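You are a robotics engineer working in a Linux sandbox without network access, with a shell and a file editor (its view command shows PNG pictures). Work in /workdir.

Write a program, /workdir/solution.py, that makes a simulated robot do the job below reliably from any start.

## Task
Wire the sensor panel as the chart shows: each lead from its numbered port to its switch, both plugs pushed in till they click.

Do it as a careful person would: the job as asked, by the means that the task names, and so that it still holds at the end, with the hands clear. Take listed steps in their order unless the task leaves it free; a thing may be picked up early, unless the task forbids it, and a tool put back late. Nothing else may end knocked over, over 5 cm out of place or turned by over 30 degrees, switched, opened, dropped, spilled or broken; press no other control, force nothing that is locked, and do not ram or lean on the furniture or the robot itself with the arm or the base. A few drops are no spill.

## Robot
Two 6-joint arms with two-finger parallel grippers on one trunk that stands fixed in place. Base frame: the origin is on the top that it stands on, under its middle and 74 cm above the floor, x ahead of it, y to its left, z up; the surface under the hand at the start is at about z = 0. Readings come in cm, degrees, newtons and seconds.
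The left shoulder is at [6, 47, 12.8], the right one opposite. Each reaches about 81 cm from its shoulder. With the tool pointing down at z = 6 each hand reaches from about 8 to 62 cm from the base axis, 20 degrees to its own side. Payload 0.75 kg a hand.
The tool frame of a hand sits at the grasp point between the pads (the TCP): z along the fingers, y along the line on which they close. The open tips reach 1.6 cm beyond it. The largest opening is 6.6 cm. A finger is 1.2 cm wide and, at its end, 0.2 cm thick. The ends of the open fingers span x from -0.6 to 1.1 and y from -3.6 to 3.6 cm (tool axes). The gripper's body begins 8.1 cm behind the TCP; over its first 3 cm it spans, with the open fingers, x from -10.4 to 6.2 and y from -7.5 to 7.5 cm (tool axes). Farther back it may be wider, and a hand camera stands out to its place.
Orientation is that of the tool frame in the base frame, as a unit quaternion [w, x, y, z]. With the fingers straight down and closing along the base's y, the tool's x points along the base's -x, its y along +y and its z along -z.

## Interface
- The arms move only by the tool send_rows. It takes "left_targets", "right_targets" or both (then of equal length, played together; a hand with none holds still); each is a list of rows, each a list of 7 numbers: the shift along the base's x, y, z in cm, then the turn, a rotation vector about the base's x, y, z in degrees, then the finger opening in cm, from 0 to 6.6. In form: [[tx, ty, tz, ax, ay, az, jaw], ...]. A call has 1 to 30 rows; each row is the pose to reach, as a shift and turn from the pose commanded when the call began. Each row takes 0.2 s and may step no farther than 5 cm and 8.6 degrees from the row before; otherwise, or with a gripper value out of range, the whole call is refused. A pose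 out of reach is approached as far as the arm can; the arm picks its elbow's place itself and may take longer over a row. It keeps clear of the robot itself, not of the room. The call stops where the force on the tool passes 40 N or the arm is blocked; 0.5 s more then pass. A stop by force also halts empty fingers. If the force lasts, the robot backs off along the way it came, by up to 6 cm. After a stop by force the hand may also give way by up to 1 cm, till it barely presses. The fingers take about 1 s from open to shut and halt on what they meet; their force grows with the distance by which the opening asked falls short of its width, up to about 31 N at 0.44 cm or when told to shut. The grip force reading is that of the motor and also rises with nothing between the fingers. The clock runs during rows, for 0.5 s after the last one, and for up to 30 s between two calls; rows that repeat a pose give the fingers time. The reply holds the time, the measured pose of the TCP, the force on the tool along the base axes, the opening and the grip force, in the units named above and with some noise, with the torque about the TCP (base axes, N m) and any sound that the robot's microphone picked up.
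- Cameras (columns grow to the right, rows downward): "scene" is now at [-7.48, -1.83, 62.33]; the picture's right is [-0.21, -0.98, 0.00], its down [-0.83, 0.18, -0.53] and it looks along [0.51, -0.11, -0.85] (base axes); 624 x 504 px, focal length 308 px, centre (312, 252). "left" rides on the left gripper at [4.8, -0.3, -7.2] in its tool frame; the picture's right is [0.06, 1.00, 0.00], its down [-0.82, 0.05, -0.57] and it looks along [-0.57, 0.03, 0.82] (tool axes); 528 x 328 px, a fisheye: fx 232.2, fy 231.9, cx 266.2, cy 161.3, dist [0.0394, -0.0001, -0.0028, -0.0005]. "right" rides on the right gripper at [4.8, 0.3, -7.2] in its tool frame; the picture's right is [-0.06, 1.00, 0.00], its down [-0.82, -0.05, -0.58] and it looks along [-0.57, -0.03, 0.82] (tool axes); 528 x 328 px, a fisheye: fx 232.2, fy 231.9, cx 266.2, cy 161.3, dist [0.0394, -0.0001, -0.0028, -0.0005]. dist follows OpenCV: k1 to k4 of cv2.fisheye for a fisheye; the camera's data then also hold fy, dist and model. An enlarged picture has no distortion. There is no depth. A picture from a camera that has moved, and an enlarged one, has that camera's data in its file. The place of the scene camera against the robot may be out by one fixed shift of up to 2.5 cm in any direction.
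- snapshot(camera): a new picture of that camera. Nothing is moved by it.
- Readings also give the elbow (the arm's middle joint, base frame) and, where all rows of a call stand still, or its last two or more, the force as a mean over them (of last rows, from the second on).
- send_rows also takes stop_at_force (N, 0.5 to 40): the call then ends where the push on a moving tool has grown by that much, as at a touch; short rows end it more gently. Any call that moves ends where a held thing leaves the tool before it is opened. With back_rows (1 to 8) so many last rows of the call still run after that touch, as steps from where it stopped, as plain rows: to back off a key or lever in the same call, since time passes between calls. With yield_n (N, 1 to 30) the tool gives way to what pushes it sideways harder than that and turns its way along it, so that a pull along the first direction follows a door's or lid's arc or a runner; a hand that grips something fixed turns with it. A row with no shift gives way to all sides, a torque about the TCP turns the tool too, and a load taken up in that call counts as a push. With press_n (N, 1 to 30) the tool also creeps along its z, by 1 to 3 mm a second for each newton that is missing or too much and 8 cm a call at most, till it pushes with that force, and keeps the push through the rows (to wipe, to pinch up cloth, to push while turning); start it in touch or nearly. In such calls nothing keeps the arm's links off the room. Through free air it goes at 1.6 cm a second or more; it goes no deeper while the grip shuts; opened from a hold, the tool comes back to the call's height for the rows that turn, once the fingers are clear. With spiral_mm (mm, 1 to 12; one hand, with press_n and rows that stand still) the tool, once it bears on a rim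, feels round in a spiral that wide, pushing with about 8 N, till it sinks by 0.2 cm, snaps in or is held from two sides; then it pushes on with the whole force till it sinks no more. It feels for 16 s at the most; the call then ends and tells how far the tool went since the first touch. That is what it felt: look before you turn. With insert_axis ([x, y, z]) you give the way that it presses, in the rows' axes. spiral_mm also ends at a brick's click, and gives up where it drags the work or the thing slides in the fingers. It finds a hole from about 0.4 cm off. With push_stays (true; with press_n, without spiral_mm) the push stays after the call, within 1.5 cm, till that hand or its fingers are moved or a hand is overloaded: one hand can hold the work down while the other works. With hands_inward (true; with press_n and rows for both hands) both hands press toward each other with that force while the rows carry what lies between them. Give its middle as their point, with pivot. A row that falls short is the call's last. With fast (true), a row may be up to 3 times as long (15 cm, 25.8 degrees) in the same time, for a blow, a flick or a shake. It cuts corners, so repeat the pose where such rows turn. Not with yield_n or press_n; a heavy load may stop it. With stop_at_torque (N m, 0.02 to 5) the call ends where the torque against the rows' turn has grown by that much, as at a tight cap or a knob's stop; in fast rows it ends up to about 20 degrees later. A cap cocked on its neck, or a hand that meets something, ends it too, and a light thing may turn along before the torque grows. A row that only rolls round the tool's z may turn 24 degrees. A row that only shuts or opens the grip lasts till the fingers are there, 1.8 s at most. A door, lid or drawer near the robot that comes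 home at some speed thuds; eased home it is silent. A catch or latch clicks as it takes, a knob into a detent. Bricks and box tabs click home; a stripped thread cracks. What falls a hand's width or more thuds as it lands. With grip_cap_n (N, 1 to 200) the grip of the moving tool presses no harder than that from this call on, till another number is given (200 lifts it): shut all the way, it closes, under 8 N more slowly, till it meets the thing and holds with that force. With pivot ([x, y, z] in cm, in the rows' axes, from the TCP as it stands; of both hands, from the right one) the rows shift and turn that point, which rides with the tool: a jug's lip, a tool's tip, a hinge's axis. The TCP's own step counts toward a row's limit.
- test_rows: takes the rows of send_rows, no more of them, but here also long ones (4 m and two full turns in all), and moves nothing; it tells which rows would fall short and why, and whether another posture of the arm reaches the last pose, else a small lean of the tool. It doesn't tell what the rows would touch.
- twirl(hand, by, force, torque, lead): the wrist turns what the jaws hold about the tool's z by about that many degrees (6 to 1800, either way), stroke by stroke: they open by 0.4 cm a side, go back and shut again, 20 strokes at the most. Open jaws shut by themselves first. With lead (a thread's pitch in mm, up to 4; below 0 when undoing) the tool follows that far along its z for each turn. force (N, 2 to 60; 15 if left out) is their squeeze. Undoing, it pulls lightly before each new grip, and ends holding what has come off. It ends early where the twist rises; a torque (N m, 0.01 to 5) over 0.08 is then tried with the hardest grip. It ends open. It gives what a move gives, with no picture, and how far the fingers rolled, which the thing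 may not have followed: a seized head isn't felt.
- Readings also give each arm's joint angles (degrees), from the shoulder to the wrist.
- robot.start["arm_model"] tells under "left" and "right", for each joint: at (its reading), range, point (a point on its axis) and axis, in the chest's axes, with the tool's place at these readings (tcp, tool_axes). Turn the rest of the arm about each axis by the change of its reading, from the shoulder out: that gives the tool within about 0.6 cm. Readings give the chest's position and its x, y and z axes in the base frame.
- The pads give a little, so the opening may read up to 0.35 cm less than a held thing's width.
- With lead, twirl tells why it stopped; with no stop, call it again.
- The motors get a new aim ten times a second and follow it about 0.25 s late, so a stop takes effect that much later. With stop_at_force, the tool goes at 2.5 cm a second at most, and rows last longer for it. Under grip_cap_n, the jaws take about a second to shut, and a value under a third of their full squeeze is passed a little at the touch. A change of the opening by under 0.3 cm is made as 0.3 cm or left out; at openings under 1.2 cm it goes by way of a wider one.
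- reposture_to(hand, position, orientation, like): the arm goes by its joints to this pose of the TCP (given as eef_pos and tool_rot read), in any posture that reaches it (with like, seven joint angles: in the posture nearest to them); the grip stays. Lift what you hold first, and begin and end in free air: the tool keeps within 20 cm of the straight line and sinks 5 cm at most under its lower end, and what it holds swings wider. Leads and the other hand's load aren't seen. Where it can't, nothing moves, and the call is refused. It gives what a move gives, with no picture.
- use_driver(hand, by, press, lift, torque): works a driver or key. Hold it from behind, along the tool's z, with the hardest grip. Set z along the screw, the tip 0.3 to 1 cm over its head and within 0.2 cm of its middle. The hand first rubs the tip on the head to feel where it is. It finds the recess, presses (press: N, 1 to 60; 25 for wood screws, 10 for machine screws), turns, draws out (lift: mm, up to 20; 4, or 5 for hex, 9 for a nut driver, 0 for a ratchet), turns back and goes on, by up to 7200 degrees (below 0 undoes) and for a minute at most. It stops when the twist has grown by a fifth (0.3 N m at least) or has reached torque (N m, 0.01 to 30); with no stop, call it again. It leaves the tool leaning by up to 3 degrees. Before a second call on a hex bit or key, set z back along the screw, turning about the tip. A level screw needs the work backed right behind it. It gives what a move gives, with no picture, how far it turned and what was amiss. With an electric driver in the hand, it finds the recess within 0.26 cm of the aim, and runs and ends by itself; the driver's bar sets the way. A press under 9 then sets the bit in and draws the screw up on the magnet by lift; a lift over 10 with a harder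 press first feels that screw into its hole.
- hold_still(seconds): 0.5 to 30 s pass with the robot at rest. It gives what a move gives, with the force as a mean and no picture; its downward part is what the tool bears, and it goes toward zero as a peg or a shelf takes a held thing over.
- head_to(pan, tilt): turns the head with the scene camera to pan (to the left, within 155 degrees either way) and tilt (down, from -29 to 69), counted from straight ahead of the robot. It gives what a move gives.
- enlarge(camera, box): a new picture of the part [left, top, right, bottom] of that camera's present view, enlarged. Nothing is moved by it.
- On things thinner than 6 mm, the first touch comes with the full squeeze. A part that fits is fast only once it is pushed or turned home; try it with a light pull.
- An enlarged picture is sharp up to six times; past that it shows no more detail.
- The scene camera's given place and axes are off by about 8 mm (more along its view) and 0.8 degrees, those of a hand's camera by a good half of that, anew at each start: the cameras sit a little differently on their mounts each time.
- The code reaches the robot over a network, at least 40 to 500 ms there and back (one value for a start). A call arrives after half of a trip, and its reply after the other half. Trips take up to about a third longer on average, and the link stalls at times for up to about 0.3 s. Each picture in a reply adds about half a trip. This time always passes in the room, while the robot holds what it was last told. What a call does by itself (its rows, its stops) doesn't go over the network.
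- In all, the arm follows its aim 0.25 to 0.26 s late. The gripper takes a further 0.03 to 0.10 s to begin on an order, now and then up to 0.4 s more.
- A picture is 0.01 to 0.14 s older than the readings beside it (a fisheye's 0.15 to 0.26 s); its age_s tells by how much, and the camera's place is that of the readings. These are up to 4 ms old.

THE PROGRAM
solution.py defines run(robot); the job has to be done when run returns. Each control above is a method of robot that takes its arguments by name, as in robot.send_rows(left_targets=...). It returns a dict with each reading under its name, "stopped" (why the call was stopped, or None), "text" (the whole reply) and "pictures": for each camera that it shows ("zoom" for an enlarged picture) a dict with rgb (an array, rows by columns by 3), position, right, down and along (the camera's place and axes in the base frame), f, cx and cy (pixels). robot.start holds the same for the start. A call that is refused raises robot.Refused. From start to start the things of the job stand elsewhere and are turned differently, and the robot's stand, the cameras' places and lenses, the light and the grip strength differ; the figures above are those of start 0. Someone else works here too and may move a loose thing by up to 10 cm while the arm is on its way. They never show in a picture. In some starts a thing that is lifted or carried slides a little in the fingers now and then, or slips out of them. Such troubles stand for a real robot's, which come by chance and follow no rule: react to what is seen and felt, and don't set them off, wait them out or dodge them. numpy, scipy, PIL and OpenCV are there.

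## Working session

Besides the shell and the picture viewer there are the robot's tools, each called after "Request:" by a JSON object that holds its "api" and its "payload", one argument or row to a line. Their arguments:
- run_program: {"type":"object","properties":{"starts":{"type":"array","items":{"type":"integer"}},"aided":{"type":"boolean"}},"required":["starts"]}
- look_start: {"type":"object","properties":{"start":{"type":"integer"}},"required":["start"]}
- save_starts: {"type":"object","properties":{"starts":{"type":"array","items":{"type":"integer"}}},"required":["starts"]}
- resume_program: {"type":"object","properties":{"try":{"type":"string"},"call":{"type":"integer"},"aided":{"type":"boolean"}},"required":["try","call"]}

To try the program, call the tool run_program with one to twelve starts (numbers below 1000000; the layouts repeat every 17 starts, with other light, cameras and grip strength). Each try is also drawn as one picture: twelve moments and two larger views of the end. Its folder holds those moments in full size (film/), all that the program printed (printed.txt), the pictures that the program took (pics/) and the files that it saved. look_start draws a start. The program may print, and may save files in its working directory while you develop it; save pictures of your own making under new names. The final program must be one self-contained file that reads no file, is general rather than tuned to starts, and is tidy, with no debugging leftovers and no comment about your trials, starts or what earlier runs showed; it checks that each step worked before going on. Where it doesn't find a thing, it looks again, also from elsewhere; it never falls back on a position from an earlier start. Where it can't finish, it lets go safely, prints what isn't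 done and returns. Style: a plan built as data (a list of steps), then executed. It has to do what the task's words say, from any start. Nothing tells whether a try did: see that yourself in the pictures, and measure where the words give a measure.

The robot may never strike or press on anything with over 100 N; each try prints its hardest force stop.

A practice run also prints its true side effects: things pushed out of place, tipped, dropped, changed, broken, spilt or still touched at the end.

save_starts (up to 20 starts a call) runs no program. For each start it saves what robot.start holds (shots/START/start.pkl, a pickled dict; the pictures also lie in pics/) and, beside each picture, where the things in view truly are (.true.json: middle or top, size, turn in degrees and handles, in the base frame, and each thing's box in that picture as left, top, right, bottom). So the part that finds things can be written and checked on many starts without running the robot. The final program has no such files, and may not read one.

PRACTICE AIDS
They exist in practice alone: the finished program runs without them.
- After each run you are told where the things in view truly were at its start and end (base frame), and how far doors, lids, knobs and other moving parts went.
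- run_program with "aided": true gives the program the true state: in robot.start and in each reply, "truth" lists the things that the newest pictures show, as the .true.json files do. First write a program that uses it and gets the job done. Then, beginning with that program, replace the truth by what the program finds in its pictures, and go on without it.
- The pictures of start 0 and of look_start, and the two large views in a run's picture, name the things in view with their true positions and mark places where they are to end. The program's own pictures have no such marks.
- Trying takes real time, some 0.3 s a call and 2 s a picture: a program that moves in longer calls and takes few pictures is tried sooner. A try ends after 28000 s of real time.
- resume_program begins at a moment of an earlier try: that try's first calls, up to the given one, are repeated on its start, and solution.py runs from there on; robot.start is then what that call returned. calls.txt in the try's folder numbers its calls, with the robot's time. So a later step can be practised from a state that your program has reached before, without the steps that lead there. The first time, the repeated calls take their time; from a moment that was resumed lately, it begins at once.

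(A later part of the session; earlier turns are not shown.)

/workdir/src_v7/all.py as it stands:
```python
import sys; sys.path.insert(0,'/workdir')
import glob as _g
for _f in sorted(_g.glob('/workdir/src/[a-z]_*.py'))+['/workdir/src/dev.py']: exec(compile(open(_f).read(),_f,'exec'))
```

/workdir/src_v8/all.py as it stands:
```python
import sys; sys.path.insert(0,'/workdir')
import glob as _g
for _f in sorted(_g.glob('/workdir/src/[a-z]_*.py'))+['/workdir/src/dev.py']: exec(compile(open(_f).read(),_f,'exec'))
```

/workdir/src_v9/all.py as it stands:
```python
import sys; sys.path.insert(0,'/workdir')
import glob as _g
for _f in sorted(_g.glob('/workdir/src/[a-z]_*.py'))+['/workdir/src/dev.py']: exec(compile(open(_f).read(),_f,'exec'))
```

View /workdir/v/a.png

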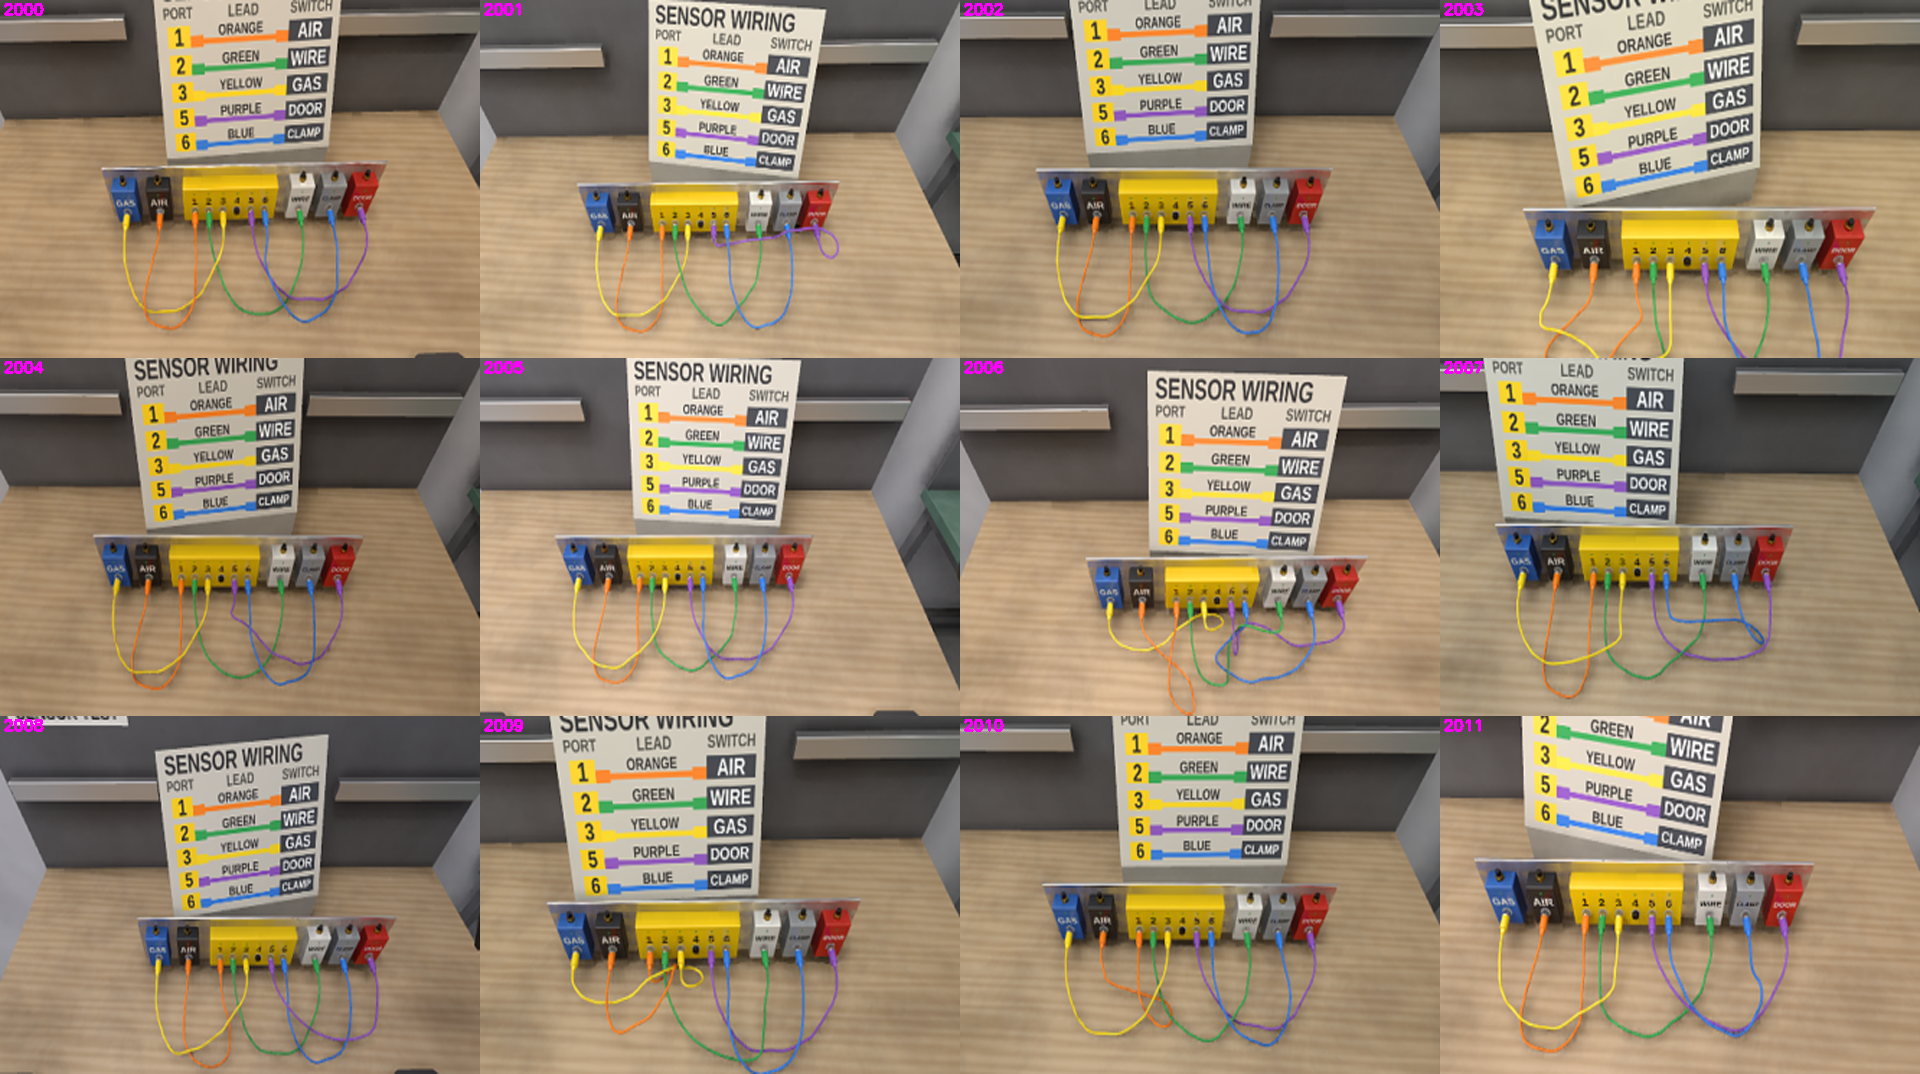

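Request:
{"api": "run_program", "payload": {
  "starts": [2012,2013,2014,2015,2016,2017,2018,2019,2020,2021,2022,2023],
  "aided": false
}}

```text
start 2012: the program ran to its end; ended at 684 s after 501 calls; force stops 0; side effects: none; picture: runs/057_start2012/film.png
truly, at the start (base frame, cm): orange lead middle [28.6, 17.6, 0.4]; orange plug middle [33.1, 41.7, 0.7], turned -7.0 degrees; orange plug middle [22.8, -6.2, 0.8], turned 167.0 degrees; green lead middle [34.5, 1.6, 0.3]; green plug middle [33.7, 26.1, 0.7], turned 179.0 degrees; green plug middle [35.7, -22.9, 0.7], turned 6.0 degrees; yellow lead middle [12.4, 11.5, 0.3]; yellow plug middle [14.1, 36.0, 0.7], turned -1.0 degrees; yellow plug middle [10.5, -12.9, 0.7], turned 172.0 degrees; purple lead middle [25.5, 8.2, 0.3]; purple plug middle [26.1, 32.4, 0.7], turned -1.0 degrees; purple plug middle [26.3, -16.2, 0.7], turned 174.0 degrees; blue lead middle [16.1, 3.9, 0.3]; blue plug middle [18.7, 28.3, 0.7], turned 171.0 degrees; blue plug middle [13.8, -20.5, 0.7], turned -2.0 degrees; wiring chart middle [59.7, 13.1, 17.3], turned -100.0 degrees
truly, at the end (base frame, cm): orange lead middle [25.0, 22.8, 2.6]; orange plug middle [37.8, 27.0, 5.0], turned -88.0 degrees; orange plug middle [37.8, 18.5, 4.9], turned -88.0 degrees; green lead middle [25.9, 4.7, 2.2]; green plug middle [37.7, -7.0, 5.0], turned 89.0 degrees; green plug middle [37.8, 15.1, 5.0], turned 92.0 degrees; yellow lead middle [25.9, 24.3, 3.0]; yellow plug middle [37.8, 35.0, 5.0], turned -86.0 degrees; yellow plug middle [37.8, 11.7, 5.0], turned -90.0 degrees; purple lead middle [26.5, -8.9, 2.7]; purple plug middle [37.8, 4.9, 5.0], turned -90.0 degrees; purple plug middle [37.8, -22.0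, 5.0], turned 92.0 degrees; blue lead middle [25.2, -6.4, 2.7]; blue plug middle [37.8, 1.5, 5.0], turned -90.0 degrees; blue plug middle [37.8, -14.5, 5.0], turned -90.0 degrees
All leads are plugged in as the chart shows.

start 2013: the program ran to its end; ended at 751 s after 508 calls; force stops 0; side effects: none; picture: runs/057_start2013/film.png
truly, at the start (base frame, cm): orange lead middle [23.4, -2.0, 0.3]; orange plug middle [23.2, 22.5, 0.7], turned 4.0 degrees; orange plug middle [23.3, -26.5, 0.7], turned 177.0 degrees; green lead middle [34.6, 5.6, 0.3]; green plug middle [34.0, 30.0, 0.7], turned 178.0 degrees; green plug middle [35.3, -18.9, 0.7], turned 5.0 degrees; yellow lead middle [12.5, -3.5, 0.3]; yellow plug middle [9.7, 20.9, 0.7], turned 10.0 degrees; yellow plug middle [15.0, -27.8, 0.7], turned -177.0 degrees; purple lead middle [37.0, -13.6, 0.3]; purple plug middle [37.3, 10.9, 0.7], turned 2.0 degrees; purple plug middle [36.3, -38.1, 0.7], turned 175.0 degrees; blue lead middle [19.7, -10.5, 0.3]; blue plug middle [18.4, 13.9, 0.7], turned -180.0 degrees; blue plug middle [21.4, -35.0, 0.7], turned 7.0 degrees; wiring chart middle [62.6, -3.0, 17.3], turned -82.0 degrees
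truly, at the end (base frame, cm): orange lead middle [25.0, 8.3, 2.5]; orange plug middle [37.8, 12.0, 5.0], turned -89.0 degrees; orange plug middle [37.8, 3.5, 5.0], turned -90.0 degrees; green lead middle [25.9, -10.5, 2.4]; green plug middle [37.8, 0.1, 5.0], turned 88.0 degrees; green plug middle [37.8, -22.0, 5.0], turned -96.0 degrees; yellow lead middle [25.9, 9.1, 2.9]; yellow plug middle [37.8, 20.0, 5.0], turned -88.0 degrees; yellow plug middle [37.8, -3.3, 5.0], turned -91.0 degrees; purple lead middle [26.7, -23.7, 2.7]; purple plug middle [37.8, -10.1, 5.0], turned -90.0 degrees; purple plug middle [37.8, -37.0, 5.0], turned 91.0 degrees; blue lead middle [25.2, -21.6, 2.7]; blue plug middle [37.8, -13.5, 5.0], turned -90.0 degrees; blue plug middle [37.8, -29.5, 5.0], turned 92.0 degrees
All leads are plugged in as the chart shows.

start 2014: the program ran to its end; ended at 1001 s after 620 calls; force stops 0; side effects: none; picture: runs/057_start2014/film.png
truly, at the start (base frame, cm): orange lead middle [23.3, 1.2, 0.3]; orange plug middle [22.8, 25.7, 0.7], turned 4.0 degrees; orange plug middle [23.6, -23.3, 0.7], turned 177.0 degrees; green lead middle [33.7, -16.1, 0.3]; green plug middle [35.9, 8.2, 0.7], turned 174.0 degrees; green plug middle [31.8, -40.6, 0.7], turned -1.0 degrees; yellow lead middle [14.9, -7.0, 0.3]; yellow plug middle [13.8, 17.5, 0.7], turned 6.0 degrees; yellow plug middle [15.6, -31.5, 0.7], turned 179.0 degrees; purple lead middle [35.0, -4.0, 0.4]; purple plug middle [34.3, 20.3, 0.7], turned -2.0 degrees; purple plug middle [34.6, -28.2, 0.7], turned 170.0 degrees; blue lead middle [28.6, -5.4, 0.3]; blue plug middle [28.6, 19.1, 0.7], turned 177.0 degrees; blue plug middle [28.7, -29.9, 0.7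], turned 4.0 degrees; wiring chart middle [62.2, -18.1, 17.3], turned -93.0 degrees
truly, at the end (base frame, cm): orange lead middle [25.0, 3.1, 2.4]; orange plug middle [37.8, 7.1, 5.0], turned -79.0 degrees; orange plug middle [37.8, -1.5, 5.0], turned -89.0 degrees; green lead middle [25.9, -16.2, 2.3]; green plug middle [37.8, -4.9, 5.0], turned -90.0 degrees; green plug middle [37.8, -27.0, 5.0], turned -106.0 degrees; yellow lead middle [25.9, 4.0, 3.0]; yellow plug middle [37.8, 15.1, 5.0], turned -95.0 degrees; yellow plug middle [37.8, -8.3, 5.0], turned -90.0 degrees; purple lead middle [26.8, -29.2, 2.6]; purple plug middle [37.8, -15.1, 5.0], turned -93.0 degrees; purple plug middle [37.8, -42.0, 5.0], turned 94.0 degrees; blue lead middle [25.1, -26.1, 3.0]; blue plug middle [37.8, -34.5, 5.1], turned 93.0 degrees; blue plug middle [37.8, -18.5, 5.0], turned 90.0 degrees
plug_in: the fingers didn't close on the purple plug alone
plug_in: another lead lies across the orange plug
plug_in: another lead lies across the orange plug
All leads are plugged in as the chart shows.

start 2015: the program ran to its end; ended at 883 s after 623 calls; force stops 0; side effects: none; picture: runs/057_start2015/film.png
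truly, at the start (base frame, cm): orange lead middle [17.3, 8.9, 0.3]; orange plug middle [14.9, 33.3, 0.7], turned 9.0 degrees; orange plug middle [19.6, -15.4, 0.7], turned -178.0 degrees; green lead middle [24.8, 6.5, 0.4]; green plug middle [21.0, 30.7, 0.7], turned -172.0 degrees; green plug middle [27.9, -17.8, 0.7], turned 11.0 degrees; yellow lead middle [10.5, 5.7, 0.3]; yellow plug middle [10.5, 30.2, 0.7], turned 3.0 degrees; yellow plug middle [10.4, -18.8, 0.7], turned 176.0 degrees; purple lead middle [25.5, -3.8, 0.3]; purple plug middle [20.5, 19.7, 0.7], turned 3.0 degrees; purple plug middle [31.5, -27.1, 0.7], turned -179.0 degrees; blue lead middle [17.6, -12.6, 0.3]; blue plug middle [14.2, 11.6, 0.7], turned -175.0 degrees; blue plug middle [21.2, -36.9, 0.7], turned 12.0 degrees; wiring chart middle [53.2, -0.9, 17.3], turned -94.0 degrees
truly, at the end (base frame, cm): orange lead middle [20.0, 13.5, 2.6]; orange plug middle [32.8, 17.0, 5.0], turned -91.0 degrees; orange plug middle [32.8, 8.4, 5.0], turned -88.0 degrees; green lead middle [22.1, -8.3, 3.2]; green plug middle [32.8, 5.1, 5.0], turned -88.0 degrees; green plug middle [32.8, -17.0, 5.0], turned 91.0 degrees; yellow lead middle [21.0, 13.9, 2.5]; yellow plug middle [32.8, 25.0, 5.0], turned -81.0 degrees; yellow plug middle [32.8, 1.7, 5.0], turned -90.0 degrees; purple lead middle [21.7, -18.5, 2.4]; purple plug middle [32.8, -32.0, 5.0], turned -93.0 degrees; purple plug middle [32.8, -5.1, 5.0], turned 91.0 degrees; blue lead middle [20.2, -16.3, 2.7]; blue plug middle [32.8, -24.5, 5.0], turned -87.0 degrees; blue plug middle [32.8, -8.5, 5.0], turned 90.0 degrees
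plug_in: another lead lies across the yellow plug
All leads are plugged in as the chart shows.

start 2016: the program ran to its end; ended at 753 s after 593 calls; force stops 0; side effects: none; picture: runs/057_start2016/film.png
truly, at the start (base frame, cm): orange lead middle [27.7, 6.6, 0.3]; orange plug middle [27.7, 31.1, 0.7], turned 3.0 degrees; orange plug middle [27.5, -17.9, 0.7], turned 176.0 degrees; green lead middle [41.1, -1.9, 0.3]; green plug middle [43.6, 22.5, 0.7], turned 171.0 degrees; green plug middle [38.8, -26.3, 0.7], turned -2.0 degrees; yellow lead middle [18.5, 3.4, 0.3]; yellow plug middle [17.1, 27.8, 0.7], turned 7.0 degrees; yellow plug middle [19.7, -21.1, 0.7], turned 180.0 degrees; purple lead middle [31.5, -1.1, 0.3]; purple plug middle [32.6, 23.3, 0.7], turned 1.0 degrees; purple plug middle [30.1, -25.6, 0.7], turned 174.0 degrees; blue lead middle [23.0, -10.6, 0.3]; blue plug middle [24.4, 13.9, 0.7], turned 174.0 degrees; blue plug middle [21.9, -35.1, 0.7], turned 1.0 degrees; wiring chart middle [62.6, -7.9, 17.3], turned -92.0 degrees
truly, at the end (base frame, cm): orange lead middle [30.0, 13.3, 2.4]; orange plug middle [42.8, 17.0, 5.0], turned 86.0 degrees; orange plug middle [42.8, 8.5, 5.0], turned -91.0 degrees; green lead middle [31.0, -5.4, 2.3]; green plug middle [42.8, 5.1, 5.0], turned 90.0 degrees; green plug middle [42.8, -17.0, 5.0], turned 91.0 degrees; yellow lead middle [30.8, 13.9, 2.9]; yellow plug middle [42.8, 25.0, 5.0], turned -89.0 degrees; yellow plug middle [42.8, 1.7, 5.0], turned -90.0 degrees; purple lead middle [31.6, -18.2, 2.3]; purple plug middle [42.8, -5.1, 5.0], turned -86.0 degrees; purple plug middle [42.8, -32.0, 4.9], turned -107.0 degrees; blue lead middle [30.1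, -16.6, 2.7]; blue plug middle [42.7, -8.5, 5.0], turned -90.0 degrees; blue plug middle [42.8, -24.5, 4.9], turned -102.0 degrees
plug_in: another lead lies across the yellow plug
All leads are plugged in as the chart shows.

start 2017: the program ran to its end; ended at 931 s after 625 calls; force stops 0; side effects: none; picture: runs/057_start2017/film.png
truly, at the start (base frame, cm): orange lead middle [30.3, 7.3, 0.6]; orange plug middle [30.9, 31.6, 0.7], turned 176.0 degrees; orange plug middle [36.0, -16.0, 0.7], turned 26.0 degrees; green lead middle [37.1, -10.1, 0.4]; green plug middle [37.4, 14.4, 0.7], turned 176.0 degrees; green plug middle [36.5, -34.6, 0.8], turned -10.0 degrees; yellow lead middle [22.3, 1.1, 0.3]; yellow plug middle [25.6, 25.3, 0.7], turned -5.0 degrees; yellow plug middle [18.7, -23.2, 0.7], turned 168.0 degrees; purple lead middle [35.5, -19.7, 0.3]; purple plug middle [32.2, 4.5, 0.7], turned 12.0 degrees; purple plug middle [39.3, -43.9, 0.7], turned -175.0 degrees; blue lead middle [26.3, -16.3, 0.3]; blue plug middle [24.0, 8.1, 0.7], turned -177.0 degrees; blue plug middle [29.3, -40.6, 0.7], turned 10.0 degrees; wiring chart middle [65.9, -9.8, 17.3], turned -86.0 degrees
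truly, at the end (base frame, cm): orange lead middle [30.0, 8.1, 2.5]; orange plug middle [42.8, 12.0, 5.0], turned 88.0 degrees; orange plug middle [42.8, 3.5, 5.0], turned -100.0 degrees; green lead middle [30.8, -10.9, 2.2]; green plug middle [42.8, -22.0, 5.0], turned 89.0 degrees; green plug middle [42.8, 0.1, 5.0], turned 90.0 degrees; yellow lead middle [30.9, 8.9, 3.0]; yellow plug middle [42.8, 20.0, 5.0], turned -82.0 degrees; yellow plug middle [42.8, -3.3, 5.0], turned -97.0 degrees; purple lead middle [31.4, -24.0, 3.1]; purple plug middle [42.8, -10.1, 5.0], turned -90.0 degrees; purple plug middle [42.8, -37.0, 5.0], turned 90.0 degrees; blue lead middle [30.0, -21.8, 3.1]; blue plug middle [42.8, -13.5, 5.0], turned -90.0 degrees; blue plug middle [42.7, -29.5, 5.0], turned 99.0 degrees
All leads are plugged in as the chart shows.

start 2018: the program ran to its end; ended at 912 s after 556 calls; force stops 0; side effects: none; picture: runs/057_start2018/film.png
truly, at the start (base frame, cm): orange lead middle [40.1, 12.2, 0.4]; orange plug middle [39.5, 36.4, 0.7], turned -5.0 degrees; orange plug middle [42.1, -12.0, 0.7], turned 175.0 degrees; green lead middle [39.6, 3.5, 0.3]; green plug middle [42.9, 27.6, 0.7], turned 167.0 degrees; green plug middle [38.2, -20.9, 0.7], turned -3.0 degrees; yellow lead middle [18.3, -4.6, 0.3]; yellow plug middle [19.3, 19.8, 0.7], turned 1.0 degrees; yellow plug middle [17.1, -29.1, 0.7], turned 174.0 degrees; purple lead middle [31.6, 10.9, 0.3]; purple plug middle [30.5, 35.4, 0.7], turned 6.0 degrees; purple plug middle [32.6, -13.6, 0.7], turned 179.0 degrees; blue lead middle [27.3, -12.4, 0.3]; blue plug middle [25.4, 12.0, 0.7], turned -179.0 degrees; blue plug middle [29.6, -36.8, 0.7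], turned 8.0 degrees; wiring chart middle [66.3, -9.1, 17.3], turned -98.0 degrees
truly, at the end (base frame, cm): orange lead middle [30.0, 13.3, 2.4]; orange plug middle [42.8, 17.0, 5.0], turned 85.0 degrees; orange plug middle [42.8, 8.5, 5.0], turned 93.0 degrees; green lead middle [30.9, -5.9, 2.2]; green plug middle [42.8, 5.1, 5.0], turned -90.0 degrees; green plug middle [42.8, -17.0, 5.0], turned 94.0 degrees; yellow lead middle [35.4, 17.0, 3.3]; yellow plug middle [42.8, 25.0, 5.0], turned -86.0 degrees; yellow plug middle [42.8, 1.7, 5.0], turned -93.0 degrees; purple lead middle [31.6, -18.2, 2.6]; purple plug middle [42.8, -5.1, 5.0], turned -96.0 degrees; purple plug middle [42.8, -32.0, 5.0], turned -97.0 degrees; blue lead middle [30.1, -16.6, 2.7]; blue plug middle [42.8, -8.5, 5.0], turned -90.0 degrees; blue plug middle [42.8, -24.5, 5.0], turned 108.0 degrees
plug_in: the fingers missed the yellow cord
All leads are plugged in as the chart shows.

start 2019: the program ran to its end; ended at 800 s after 609 calls; force stops 0; side effects: none; picture: runs/057_start2019/film.png
truly, at the start (base frame, cm): orange lead middle [40.4, 13.8, 0.3]; orange plug middle [39.9, 38.3, 0.7], turned 5.0 degrees; orange plug middle [40.0, -10.7, 0.7], turned 176.0 degrees; green lead middle [39.3, 3.9, 0.4]; green plug middle [37.9, 28.1, 0.7], turned -2.0 degrees; green plug middle [42.8, -20.3, 0.7], turned -177.0 degrees; yellow lead middle [21.8, 9.6, 0.3]; yellow plug middle [22.8, 34.0, 0.7], turned 1.0 degrees; yellow plug middle [20.7, -14.9, 0.7], turned 174.0 degrees; purple lead middle [31.4, -6.0, 0.3]; purple plug middle [31.4, 18.5, 0.7], turned 3.0 degrees; purple plug middle [31.2, -30.5, 0.7], turned 176.0 degrees; blue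 lead middle [26.0, -4.5, 0.3]; blue plug middle [26.3, 20.0, 0.7], turned 176.0 degrees; blue plug middle [26.0, -29.0, 0.7], turned 3.0 degrees; wiring chart middle [67.9, 0.3, 17.3], turned -86.0 degrees
truly, at the end (base frame, cm): orange lead middle [30.7, 12.3, 2.6]; orange plug middle [42.8, 17.0, 5.0], turned 87.0 degrees; orange plug middle [42.8, 8.5, 5.0], turned -90.0 degrees; green lead middle [30.9, -4.7, 2.5]; green plug middle [42.8, 5.1, 5.0], turned -87.0 degrees; green plug middle [42.8, -17.0, 5.0], turned -90.0 degrees; yellow lead middle [30.8, 13.4, 2.5]; yellow plug middle [42.8, 25.0, 5.0], turned -83.0 degrees; yellow plug middle [42.8, 1.7, 5.0], turned -95.0 degrees; purple lead middle [31.8, -20.1, 2.7]; purple plug middle [42.8, -5.1, 5.1], turned -100.0 degrees; purple plug middle [42.8, -32.0, 5.0], turned 93.0 degrees; blue lead middle [38.0, -18.9, 2.1]; blue plug middle [42.7, -8.5, 5.0], turned 91.0 degrees; blue plug middle [42.8, -24.5, 4.9], turned -98.0 degrees
plug_in: another lead lies across the blue plug
plug_in: another lead lies across the blue plug
All leads are plugged in as the chart shows.

start 2020: the program ran to its end; ended at 889 s after 792 calls; force stops 0; side effects: sensor yellow lead a on the floor; sensor yellow lead b on the floor; picture: runs/057_start2020/film.png
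truly, at the start (base frame, cm): orange lead middle [19.8, 1.3, 0.3]; orange plug middle [19.6, 25.8, 0.7], turned 4.0 degrees; orange plug middle [19.8, -23.2, 0.7], turned 177.0 degrees; green lead middle [29.7, -13.4, 0.4]; green plug middle [27.8, 10.9, 0.7], turned 180.0 degrees; green plug middle [31.8, -37.7, 0.7], turned 6.0 degrees; yellow lead middle [8.6, -10.0, 0.3]; yellow plug middle [6.0, 14.3, 0.7], turned 9.0 degrees; yellow plug middle [11.0, -34.4, 0.7], turned -178.0 degrees; purple lead middle [29.7, 1.5, 0.3]; purple plug middle [29.9, 26.0, 0.7], turned 2.0 degrees; purple plug middle [28.9, -22.9, 0.7], turned 175.0 degrees; blue lead middle [15.8, -7.0, 0.3]; blue plug middle [15.1, 17.5, 0.7], turned 178.0 degrees; blue plug middle [16.8, -31.5, 0.7], turned 5.0 degrees; wiring chart middle [55.9, -0.5, 17.3], turned -78.0 degrees
truly, at the end (base frame, cm): orange lead middle [20.0, 8.7, 2.6]; orange plug middle [32.8, 12.0, 5.0], turned -87.0 degrees; orange plug middle [32.8, 3.5, 5.0], turned -91.0 degrees; green lead middle [20.9, -11.6, 2.6]; green plug middle [32.8, 0.1, 5.0], turned 94.0 degrees; green plug middle [32.8, -22.0, 5.0], turned -91.0 degrees; purple lead middle [22.0, -24.7, 3.0]; purple plug middle [32.7, -10.1, 5.0], turned -90.0 degrees; purple plug middle [32.8, -37.0, 5.0], turned 93.0 degrees; blue lead middle [20.1, -21.3, 3.1]; blue plug middle [32.8, -13.5, 5.0], turned -90.0 degrees; blue plug middle [32.8, -29.5, 5.0], turned 102.0 degrees
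plug_in: no free way for the arm
plug_in: no yellow plug is in view
plug_in: no yellow plug is in view
plug_in: no yellow plug is in view
plug_in: no yellow plug is in view
plug_in: no yellow plug is in view
plug_in: no yellow plug is in view
plug_in: no yellow plug is in view
plug_in: no yellow plug is in view
plug_in: no yellow plug is in view
plug_in: no yellow plug is in view
plug_in: no yellow plug is in view
plug_in: no yellow plug is in view
plug_in: no yellow plug is in view
plug_in: no yellow plug is in view
plug_in: no yellow plug is in view
plug_in: no yellow plug is in view
plug_in: no yellow plug is in view
plug_in: no yellow plug is in view
plug_in: no yellow plug is in view
plug_in: no yellow plug is in view
plug_in: no yellow plug is in view
plug_in: no yellow plug is in view
plug_in: no yellow plug is in view
plug_in: no yellow plug is in view
plug_in: no yellow plug is in view
plug_in: no yellow plug is in view
plug_in: no yellow plug is in view
plug_in: no yellow plug is in view
plug_in: no yellow plug is in view
plug_in: no yellow plug is in view
plug_in: no yellow plug is in view
plug_in: no yellow plug is in view
plug_in: no yellow plug is in view
plug_in: no yellow plug is in view
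plug_in: no yellow plug is in view
plug_in: no yellow plug is in view
plug_in: no yellow plug is in view
plug_in: no yellow plug is in view
plug_in: no yellow plug is in view
plug_in: no yellow plug is in view
plug_in: no yellow plug is in view
plug_in: no yellow plug is in view
plug_in: no yellow plug is in view
plug_in: no yellow plug is in view
plug_in: no yellow plug is in view
plug_in: no yellow plug is in view
plug_in: no yellow plug is in view
Not done: the yellow lead isn't in socket 1 from the left.
Not done: the yellow lead isn't in socket 5 from the left.

start 2021: the program ran to its end; ended at 1150 s after 920 calls; force stops 1, the hardest at 40 N; side effects: none; picture: runs/057_start2021/film.png
truly, at the start (base frame, cm): orange lead middle [35.2, 10.2, 0.5]; orange plug middle [38.1, 34.2, 0.7], turned -17.0 degrees; orange plug middle [37.6, -14.1, 0.7], turned -169.0 degrees; green lead middle [43.7, 11.3, 0.3]; green plug middle [45.9, 35.6, 0.7], turned 172.0 degrees; green plug middle [41.7, -13.2, 0.7], turned -1.0 degrees; yellow lead middle [18.7, -3.0, 0.3]; yellow plug middle [20.6, 21.4, 0.7], turned -1.0 degrees; yellow plug middle [16.6, -27.4, 0.7], turned 172.0 degrees; purple lead middle [39.0, -12.2, 0.3]; purple plug middle [41.0, 12.2, 0.7], turned -2.0 degrees; purple plug middle [36.7, -36.6, 0.7], turned 172.0 degrees; blue lead middle [35.5, -4.0, 0.3]; blue plug middle [41.3, 19.5, 0.7], turned 156.0 degrees; blue plug middle [31.7, -28.2, 0.7], turned -7.0 degrees; wiring chart middle [67.0, -1.1, 17.3], turned -82.0 degrees
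truly, at the end (base frame, cm): orange lead middle [30.0, 13.0, 2.4]; orange plug middle [42.7, 17.0, 5.0], turned 84.0 degrees; orange plug middle [42.8, 8.5, 5.0], turned 92.0 degrees; green lead middle [30.8, -6.0, 2.3]; green plug middle [42.8, 5.1, 5.0], turned -90.0 degrees; green plug middle [42.8, -17.0, 5.0], turned -90.0 degrees; yellow lead middle [30.9, 14.0, 3.0]; yellow plug middle [42.8, 25.0, 5.0], turned -88.0 degrees; yellow plug middle [42.8, 1.7, 5.0], turned -91.0 degrees; purple lead middle [31.5, -18.5, 2.6]; purple plug middle [42.8, -5.1, 5.0], turned -89.0 degrees; purple plug middle [42.8, -32.0, 5.0], turned -108.0 degrees; blue lead middle [30.4, -17.8, 2.6]; blue plug middle [42.8, -8.5, 5.0], turned -90.0 degrees; blue plug middle [42.8, -24.5, 5.0], turned 98.0 degrees
plug_in: the yellow plug has moved
plug_in: stopped in row 1 (right hand): the force on the tool passed its limit at 40 N (the readings are from after the stop); the commanded pose is now the measured one
All leads are plugged in as the chart shows.

start 2022: the program ran to its end; ended at 924 s after 655 calls; force stops 0; side effects: none; picture: runs/057_start2022/film.png
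truly, at the start (base frame, cm): orange lead middle [40.4, 14.5, 0.3]; orange plug middle [40.8, 39.0, 0.7], turned 2.0 degrees; orange plug middle [39.8, -10.0, 0.7], turned 175.0 degrees; green lead middle [36.5, 1.3, 0.3]; green plug middle [36.3, 25.8, 0.7], turned 177.0 degrees; green plug middle [37.0, -23.2, 0.7], turned 4.0 degrees; yellow lead middle [18.1, 15.8, 0.3]; yellow plug middle [19.7, 40.2, 0.7], turned -1.0 degrees; yellow plug middle [16.2, -8.6, 0.7], turned 172.0 degrees; purple lead middle [29.8, 6.0, 0.3]; purple plug middle [29.6, 30.5, 0.7], turned 4.0 degrees; purple plug middle [29.8, -18.5, 0.7], turned 177.0 degrees; blue lead middle [25.2, -7.3, 0.3]; blue plug middle [23.1, 17.1, 0.7], turned -178.0 degrees; blue plug middle [27.6, -31.7, 0.7], turned 9.0 degrees; wiring chart middle [66.6, -5.3, 17.3], turned -94.0 degrees
truly, at the end (base frame, cm): orange lead middle [30.0, 17.7, 2.4]; orange plug middle [42.8, 22.0, 5.0], turned -81.0 degrees; orange plug middle [42.8, 13.5, 5.0], turned -95.0 degrees; green lead middle [30.9, -0.5, 2.3]; green plug middle [42.8, 10.1, 5.0], turned 84.0 degrees; green plug middle [42.8, -12.0, 5.0], turned 92.0 degrees; yellow lead middle [31.0, 18.5, 3.0]; yellow plug middle [42.8, 6.7, 5.0], turned -89.0 degrees; yellow plug middle [42.8, 30.0, 5.0], turned -93.0 degrees; purple lead middle [31.5, -13.0, 2.9]; purple plug middle [42.8, -0.1, 5.0], turned 85.0 degrees; purple plug middle [42.7, -27.0, 5.0], turned -90.0 degrees; blue lead middle [30.3, -11.0, 2.3]; blue plug middle [42.8, -3.5, 5.0], turned 90.0 degrees; blue plug middle [42.8, -19.5, 5.0], turned 93.0 degrees
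plug_in: the fingers didn't close on the yellow plug alone
plug_in: another lead lies across the yellow plug
All leads are plugged in as the chart shows.

start 2023: the program ran to its end; ended at 908 s after 636 calls; force stops 0; side effects: none; picture: runs/057_start2023/film.png
truly, at the start (base frame, cm): orange lead middle [31.7, 1.1, 0.4]; orange plug middle [31.0, 25.5, 0.7], turned 3.0 degrees; orange plug middle [31.8, -23.3, 0.7], turned 173.0 degrees; green lead middle [33.5, -15.9, 0.4]; green plug middle [35.5, 8.3, 0.7], turned 167.0 degrees; green plug middle [33.7, -40.3, 0.7], turned 1.0 degrees; yellow lead middle [11.3, -6.5, 0.3]; yellow plug middle [14.0, 17.8, 0.7], turned -3.0 degrees; yellow plug middle [8.3, -30.9, 0.7], turned 170.0 degrees; purple lead middle [25.6, -20.5, 0.3]; purple plug middle [27.1, 3.9, 0.7], turned 0.0 degrees; purple plug middle [23.8, -45.0, 0.7], turned 173.0 degrees; blue lead middle [19.4, -1.1, 0.3]; blue plug middle [20.3, 23.4, 0.7], turned 175.0 degrees; blue plug middle [18.8, -25.6, 0.7], turned 2.0 degrees; wiring chart middle [57.8, -16.1, 17.3], turned -93.0 degrees
truly, at the end (base frame, cm): orange lead middle [25.1, 1.9, 2.4]; orange plug middle [37.8, 7.0, 5.0], turned -81.0 degrees; orange plug middle [37.8, -1.5, 5.0], turned -89.0 degrees; green lead middle [26.0, -15.7, 2.3]; green plug middle [37.8, -4.9, 5.0], turned 87.0 degrees; green plug middle [37.8, -27.0, 5.0], turned 91.0 degrees; yellow lead middle [25.9, 4.0, 2.7]; yellow plug middle [37.8, 15.0, 4.9], turned -79.0 degrees; yellow plug middle [37.8, -8.3, 5.0], turned -90.0 degrees; purple lead middle [26.5, -29.3, 3.3]; purple plug middle [37.8, -15.1, 5.0], turned -89.0 degrees; purple plug middle [37.8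, -42.0, 5.0], turned 90.0 degrees; blue lead middle [25.4, -26.9, 2.6]; blue plug middle [37.8, -18.5, 5.0], turned 90.0 degrees; blue plug middle [37.8, -34.5, 5.0], turned 91.0 degrees
All leads are plugged in as the chart shows.
```

```bash
cd /workdir && cat dev/surveys.py; cat pics.py; cat lg.sh; ls runs/057_start2020 | head; ls runs/057_start2020/pics | wc -l; head -c 1500 runs/057_start2020/calls.txt
```

```text
# montage of the head camera's survey pictures: surveys.py RUN from to [cols]
import sys,json,cv2,numpy as np
sys.path.insert(0,'/workdir')
exec(open('/workdir/src/all.py').read())
import pics
r=sys.argv[1]; T=pics.table(r); J={n:json.load(open(f[:-4]+'.json')) for n,f in T.items()}
times={int(l.split()[0]):float(l.split()[1]) for l in open(pics.folder(r)+'/calls.txt')}
wide=[n for n,j in J.items() if j['position'][2]>45 and j['f']<900 and int(sys.argv[2])<=n<=int(sys.argv[3])]
pairs=[(a,a+1) for a in wide if a+1 in wide and a-1 not in wide]
X,Y=np.meshgrid(np.arange(50,-16,-0.25),np.arange(52,-52,-0.25),indexing='ij'); P=np.stack([X,Y,0*X+0.5],-1); ims=[]
for a,b in pairs:
    im=np.zeros(P.shape,np.float32)
    for n,half in ((a,Y>=0),(b,Y<0)):
        v=View(pics.picture(r,n)); uv=v.pixel(P); ok=half&v.inside(uv); im[ok]=sample(v.rgb,uv)[ok]
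    im=np.ascontiguousarray(im[...,::-1]).astype(np.uint8); cv2.putText(im,f'{a} {times[a]:.0f}s',(3,14),0,0.5,(255,0,255),2); ims.append(im)
c=int(sys.argv[4]) if len(sys.argv)>4 else 4
ims+=[0*ims[0]]*(-len(ims)%c)
cv2.imwrite('/workdir/v/a.png',np.vstack([np.hstack(ims[i:i+c]) for i in range(0,len(ims),c)])); print(pairs)
import sys,glob,subprocess,json
import numpy as np
from PIL import Image
def folder(r): return (glob.glob(f'/workdir/runs/{r}') or glob.glob(f'/workdir/runs/{r}*'))[0]
def table(r):
    run=folder(r); calls=[int(l.split()[0]) for l in open(run+'/calls.txt') if 'enlarge' in l]
    return dict(zip(calls,sorted(glob.glob(run+'/pics/*_zoom.png'),key=lambda f:int(f.split('/')[-1].split('_')[0]))))
def picture(r,n):
    f=table(r)[n]; j=json.load(open(f[:-4]+'.json')); j['rgb']=np.array(Image.open(f).convert('RGB')); return j
if __name__=='__main__':
    import os,shutil
    if os.path.exists('/workdir/v/a.png'): os.remove('/workdir/v/a.png')
    T=table(sys.argv[1]); fs=[]
    for n in sys.argv[4:]: shutil.copy(T[max(k for k in T if k<=int(n))],f'/workdir/v/{n}.png'); fs.append(f'/workdir/v/{n}.png')
    subprocess.run(['python3','/workdir/mont.py','/workdir/v/a.png',sys.argv[2],sys.argv[3]]+fs)
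    for f in fs: os.remove(f)
#!/bin/bash
# compact log: lg.sh RUN [from] [to] ; full=1 for all
f=$(ls -d /workdir/runs/$1*)/log.txt
if [ -n "$full" ]; then pat='joints allow a turn about the tool.s z of: [^h]*$'; else pat='joints allow a turn about the tool.s z of: [^h]*$|   place|hold |  down|False$|  held|  ring|likeness|heard: snap|   seen|calibrate'; fi
awk -F'[][]' -v a=${2:-0} -v b=${3:-99999} '$2>=a && $2<=b' $f | grep -Ev "$pat" | cut -c1-${w:-170}
calls.txt
film
film.png
pics
printed.txt
solution.py
864
1 3.1 s send_rows
2 3.3 s enlarge
3 6.0 s send_rows
4 6.2 s enlarge
5 8.9 s send_rows
6 9.1 s enlarge
7 11.6 s send_rows
8 14.1 s send_rows
9 17.2 s send_rows
10 17.4 s enlarge
11 19.9 s send_rows
12 20.1 s enlarge
13 22.8 s send_rows
14 23.0 s enlarge
15 25.5 s send_rows
16 26.9 s head_to
17 27.1 s snapshot
18 27.4 s enlarge
19 27.8 s enlarge
20 28.2 s enlarge
21 33.0 s send_rows
22 34.5 s send_rows
23 34.7 s enlarge
24 39.5 s send_rows
25 40.9 s send_rows
26 45.0 s send_rows
27 46.5 s send_rows
28 46.7 s enlarge
29 48.3 s send_rows
30 52.4 s send_rows
31 52.6 s enlarge
32 52.9 s enlarge
33 53.6 s enlarge
34 54.0 s enlarge
35 55.1 s test_rows
36 64.5 s test_rows
37 65.0 s test_rows
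38 65.3 s test_rows
39 65.7 s test_rows
40 66.1 s test_rows
41 66.5 s test_rows
42 66.9 s test_rows
43 67.3 s test_rows
44 67.8 s test_rows
45 68.2 s test_rows
46 68.6 s test_rows
47 69.0 s test_rows
48 69.3 s test_rows
49 69.6 s test_rows
50 70.0 s test_rows
51 70.4 s test_rows
52 70.8 s test_rows
53 71.2 s test_rows
54 77.4 s send_rows
55 79.0 s send_rows
56 79.2 s enlarge
57 81.5 s send_rows
58 81.6 s enlarge
59 83.7 s send_rows
60 85.0 s send_rows
61 86.2 s send_rows
62 87.3 s send_rows
63 88.4 s send_rows
64 89.5 s send_rows
65 90.6 s send_rows
66 91.7 s send_rows
67 92.8 s send_rows
68 94.0 s send_rows
69 95.5 s send_rows
70 97.2 s send_rows
71 101.7 s send_rows
72 102.8 s send_rows
73 104.7 s send_rows
74 105.0 s test_rows
75 107.3 s send_rows
76 111.4 s send_rows
77 111.6 s enlarge
78 112.
```

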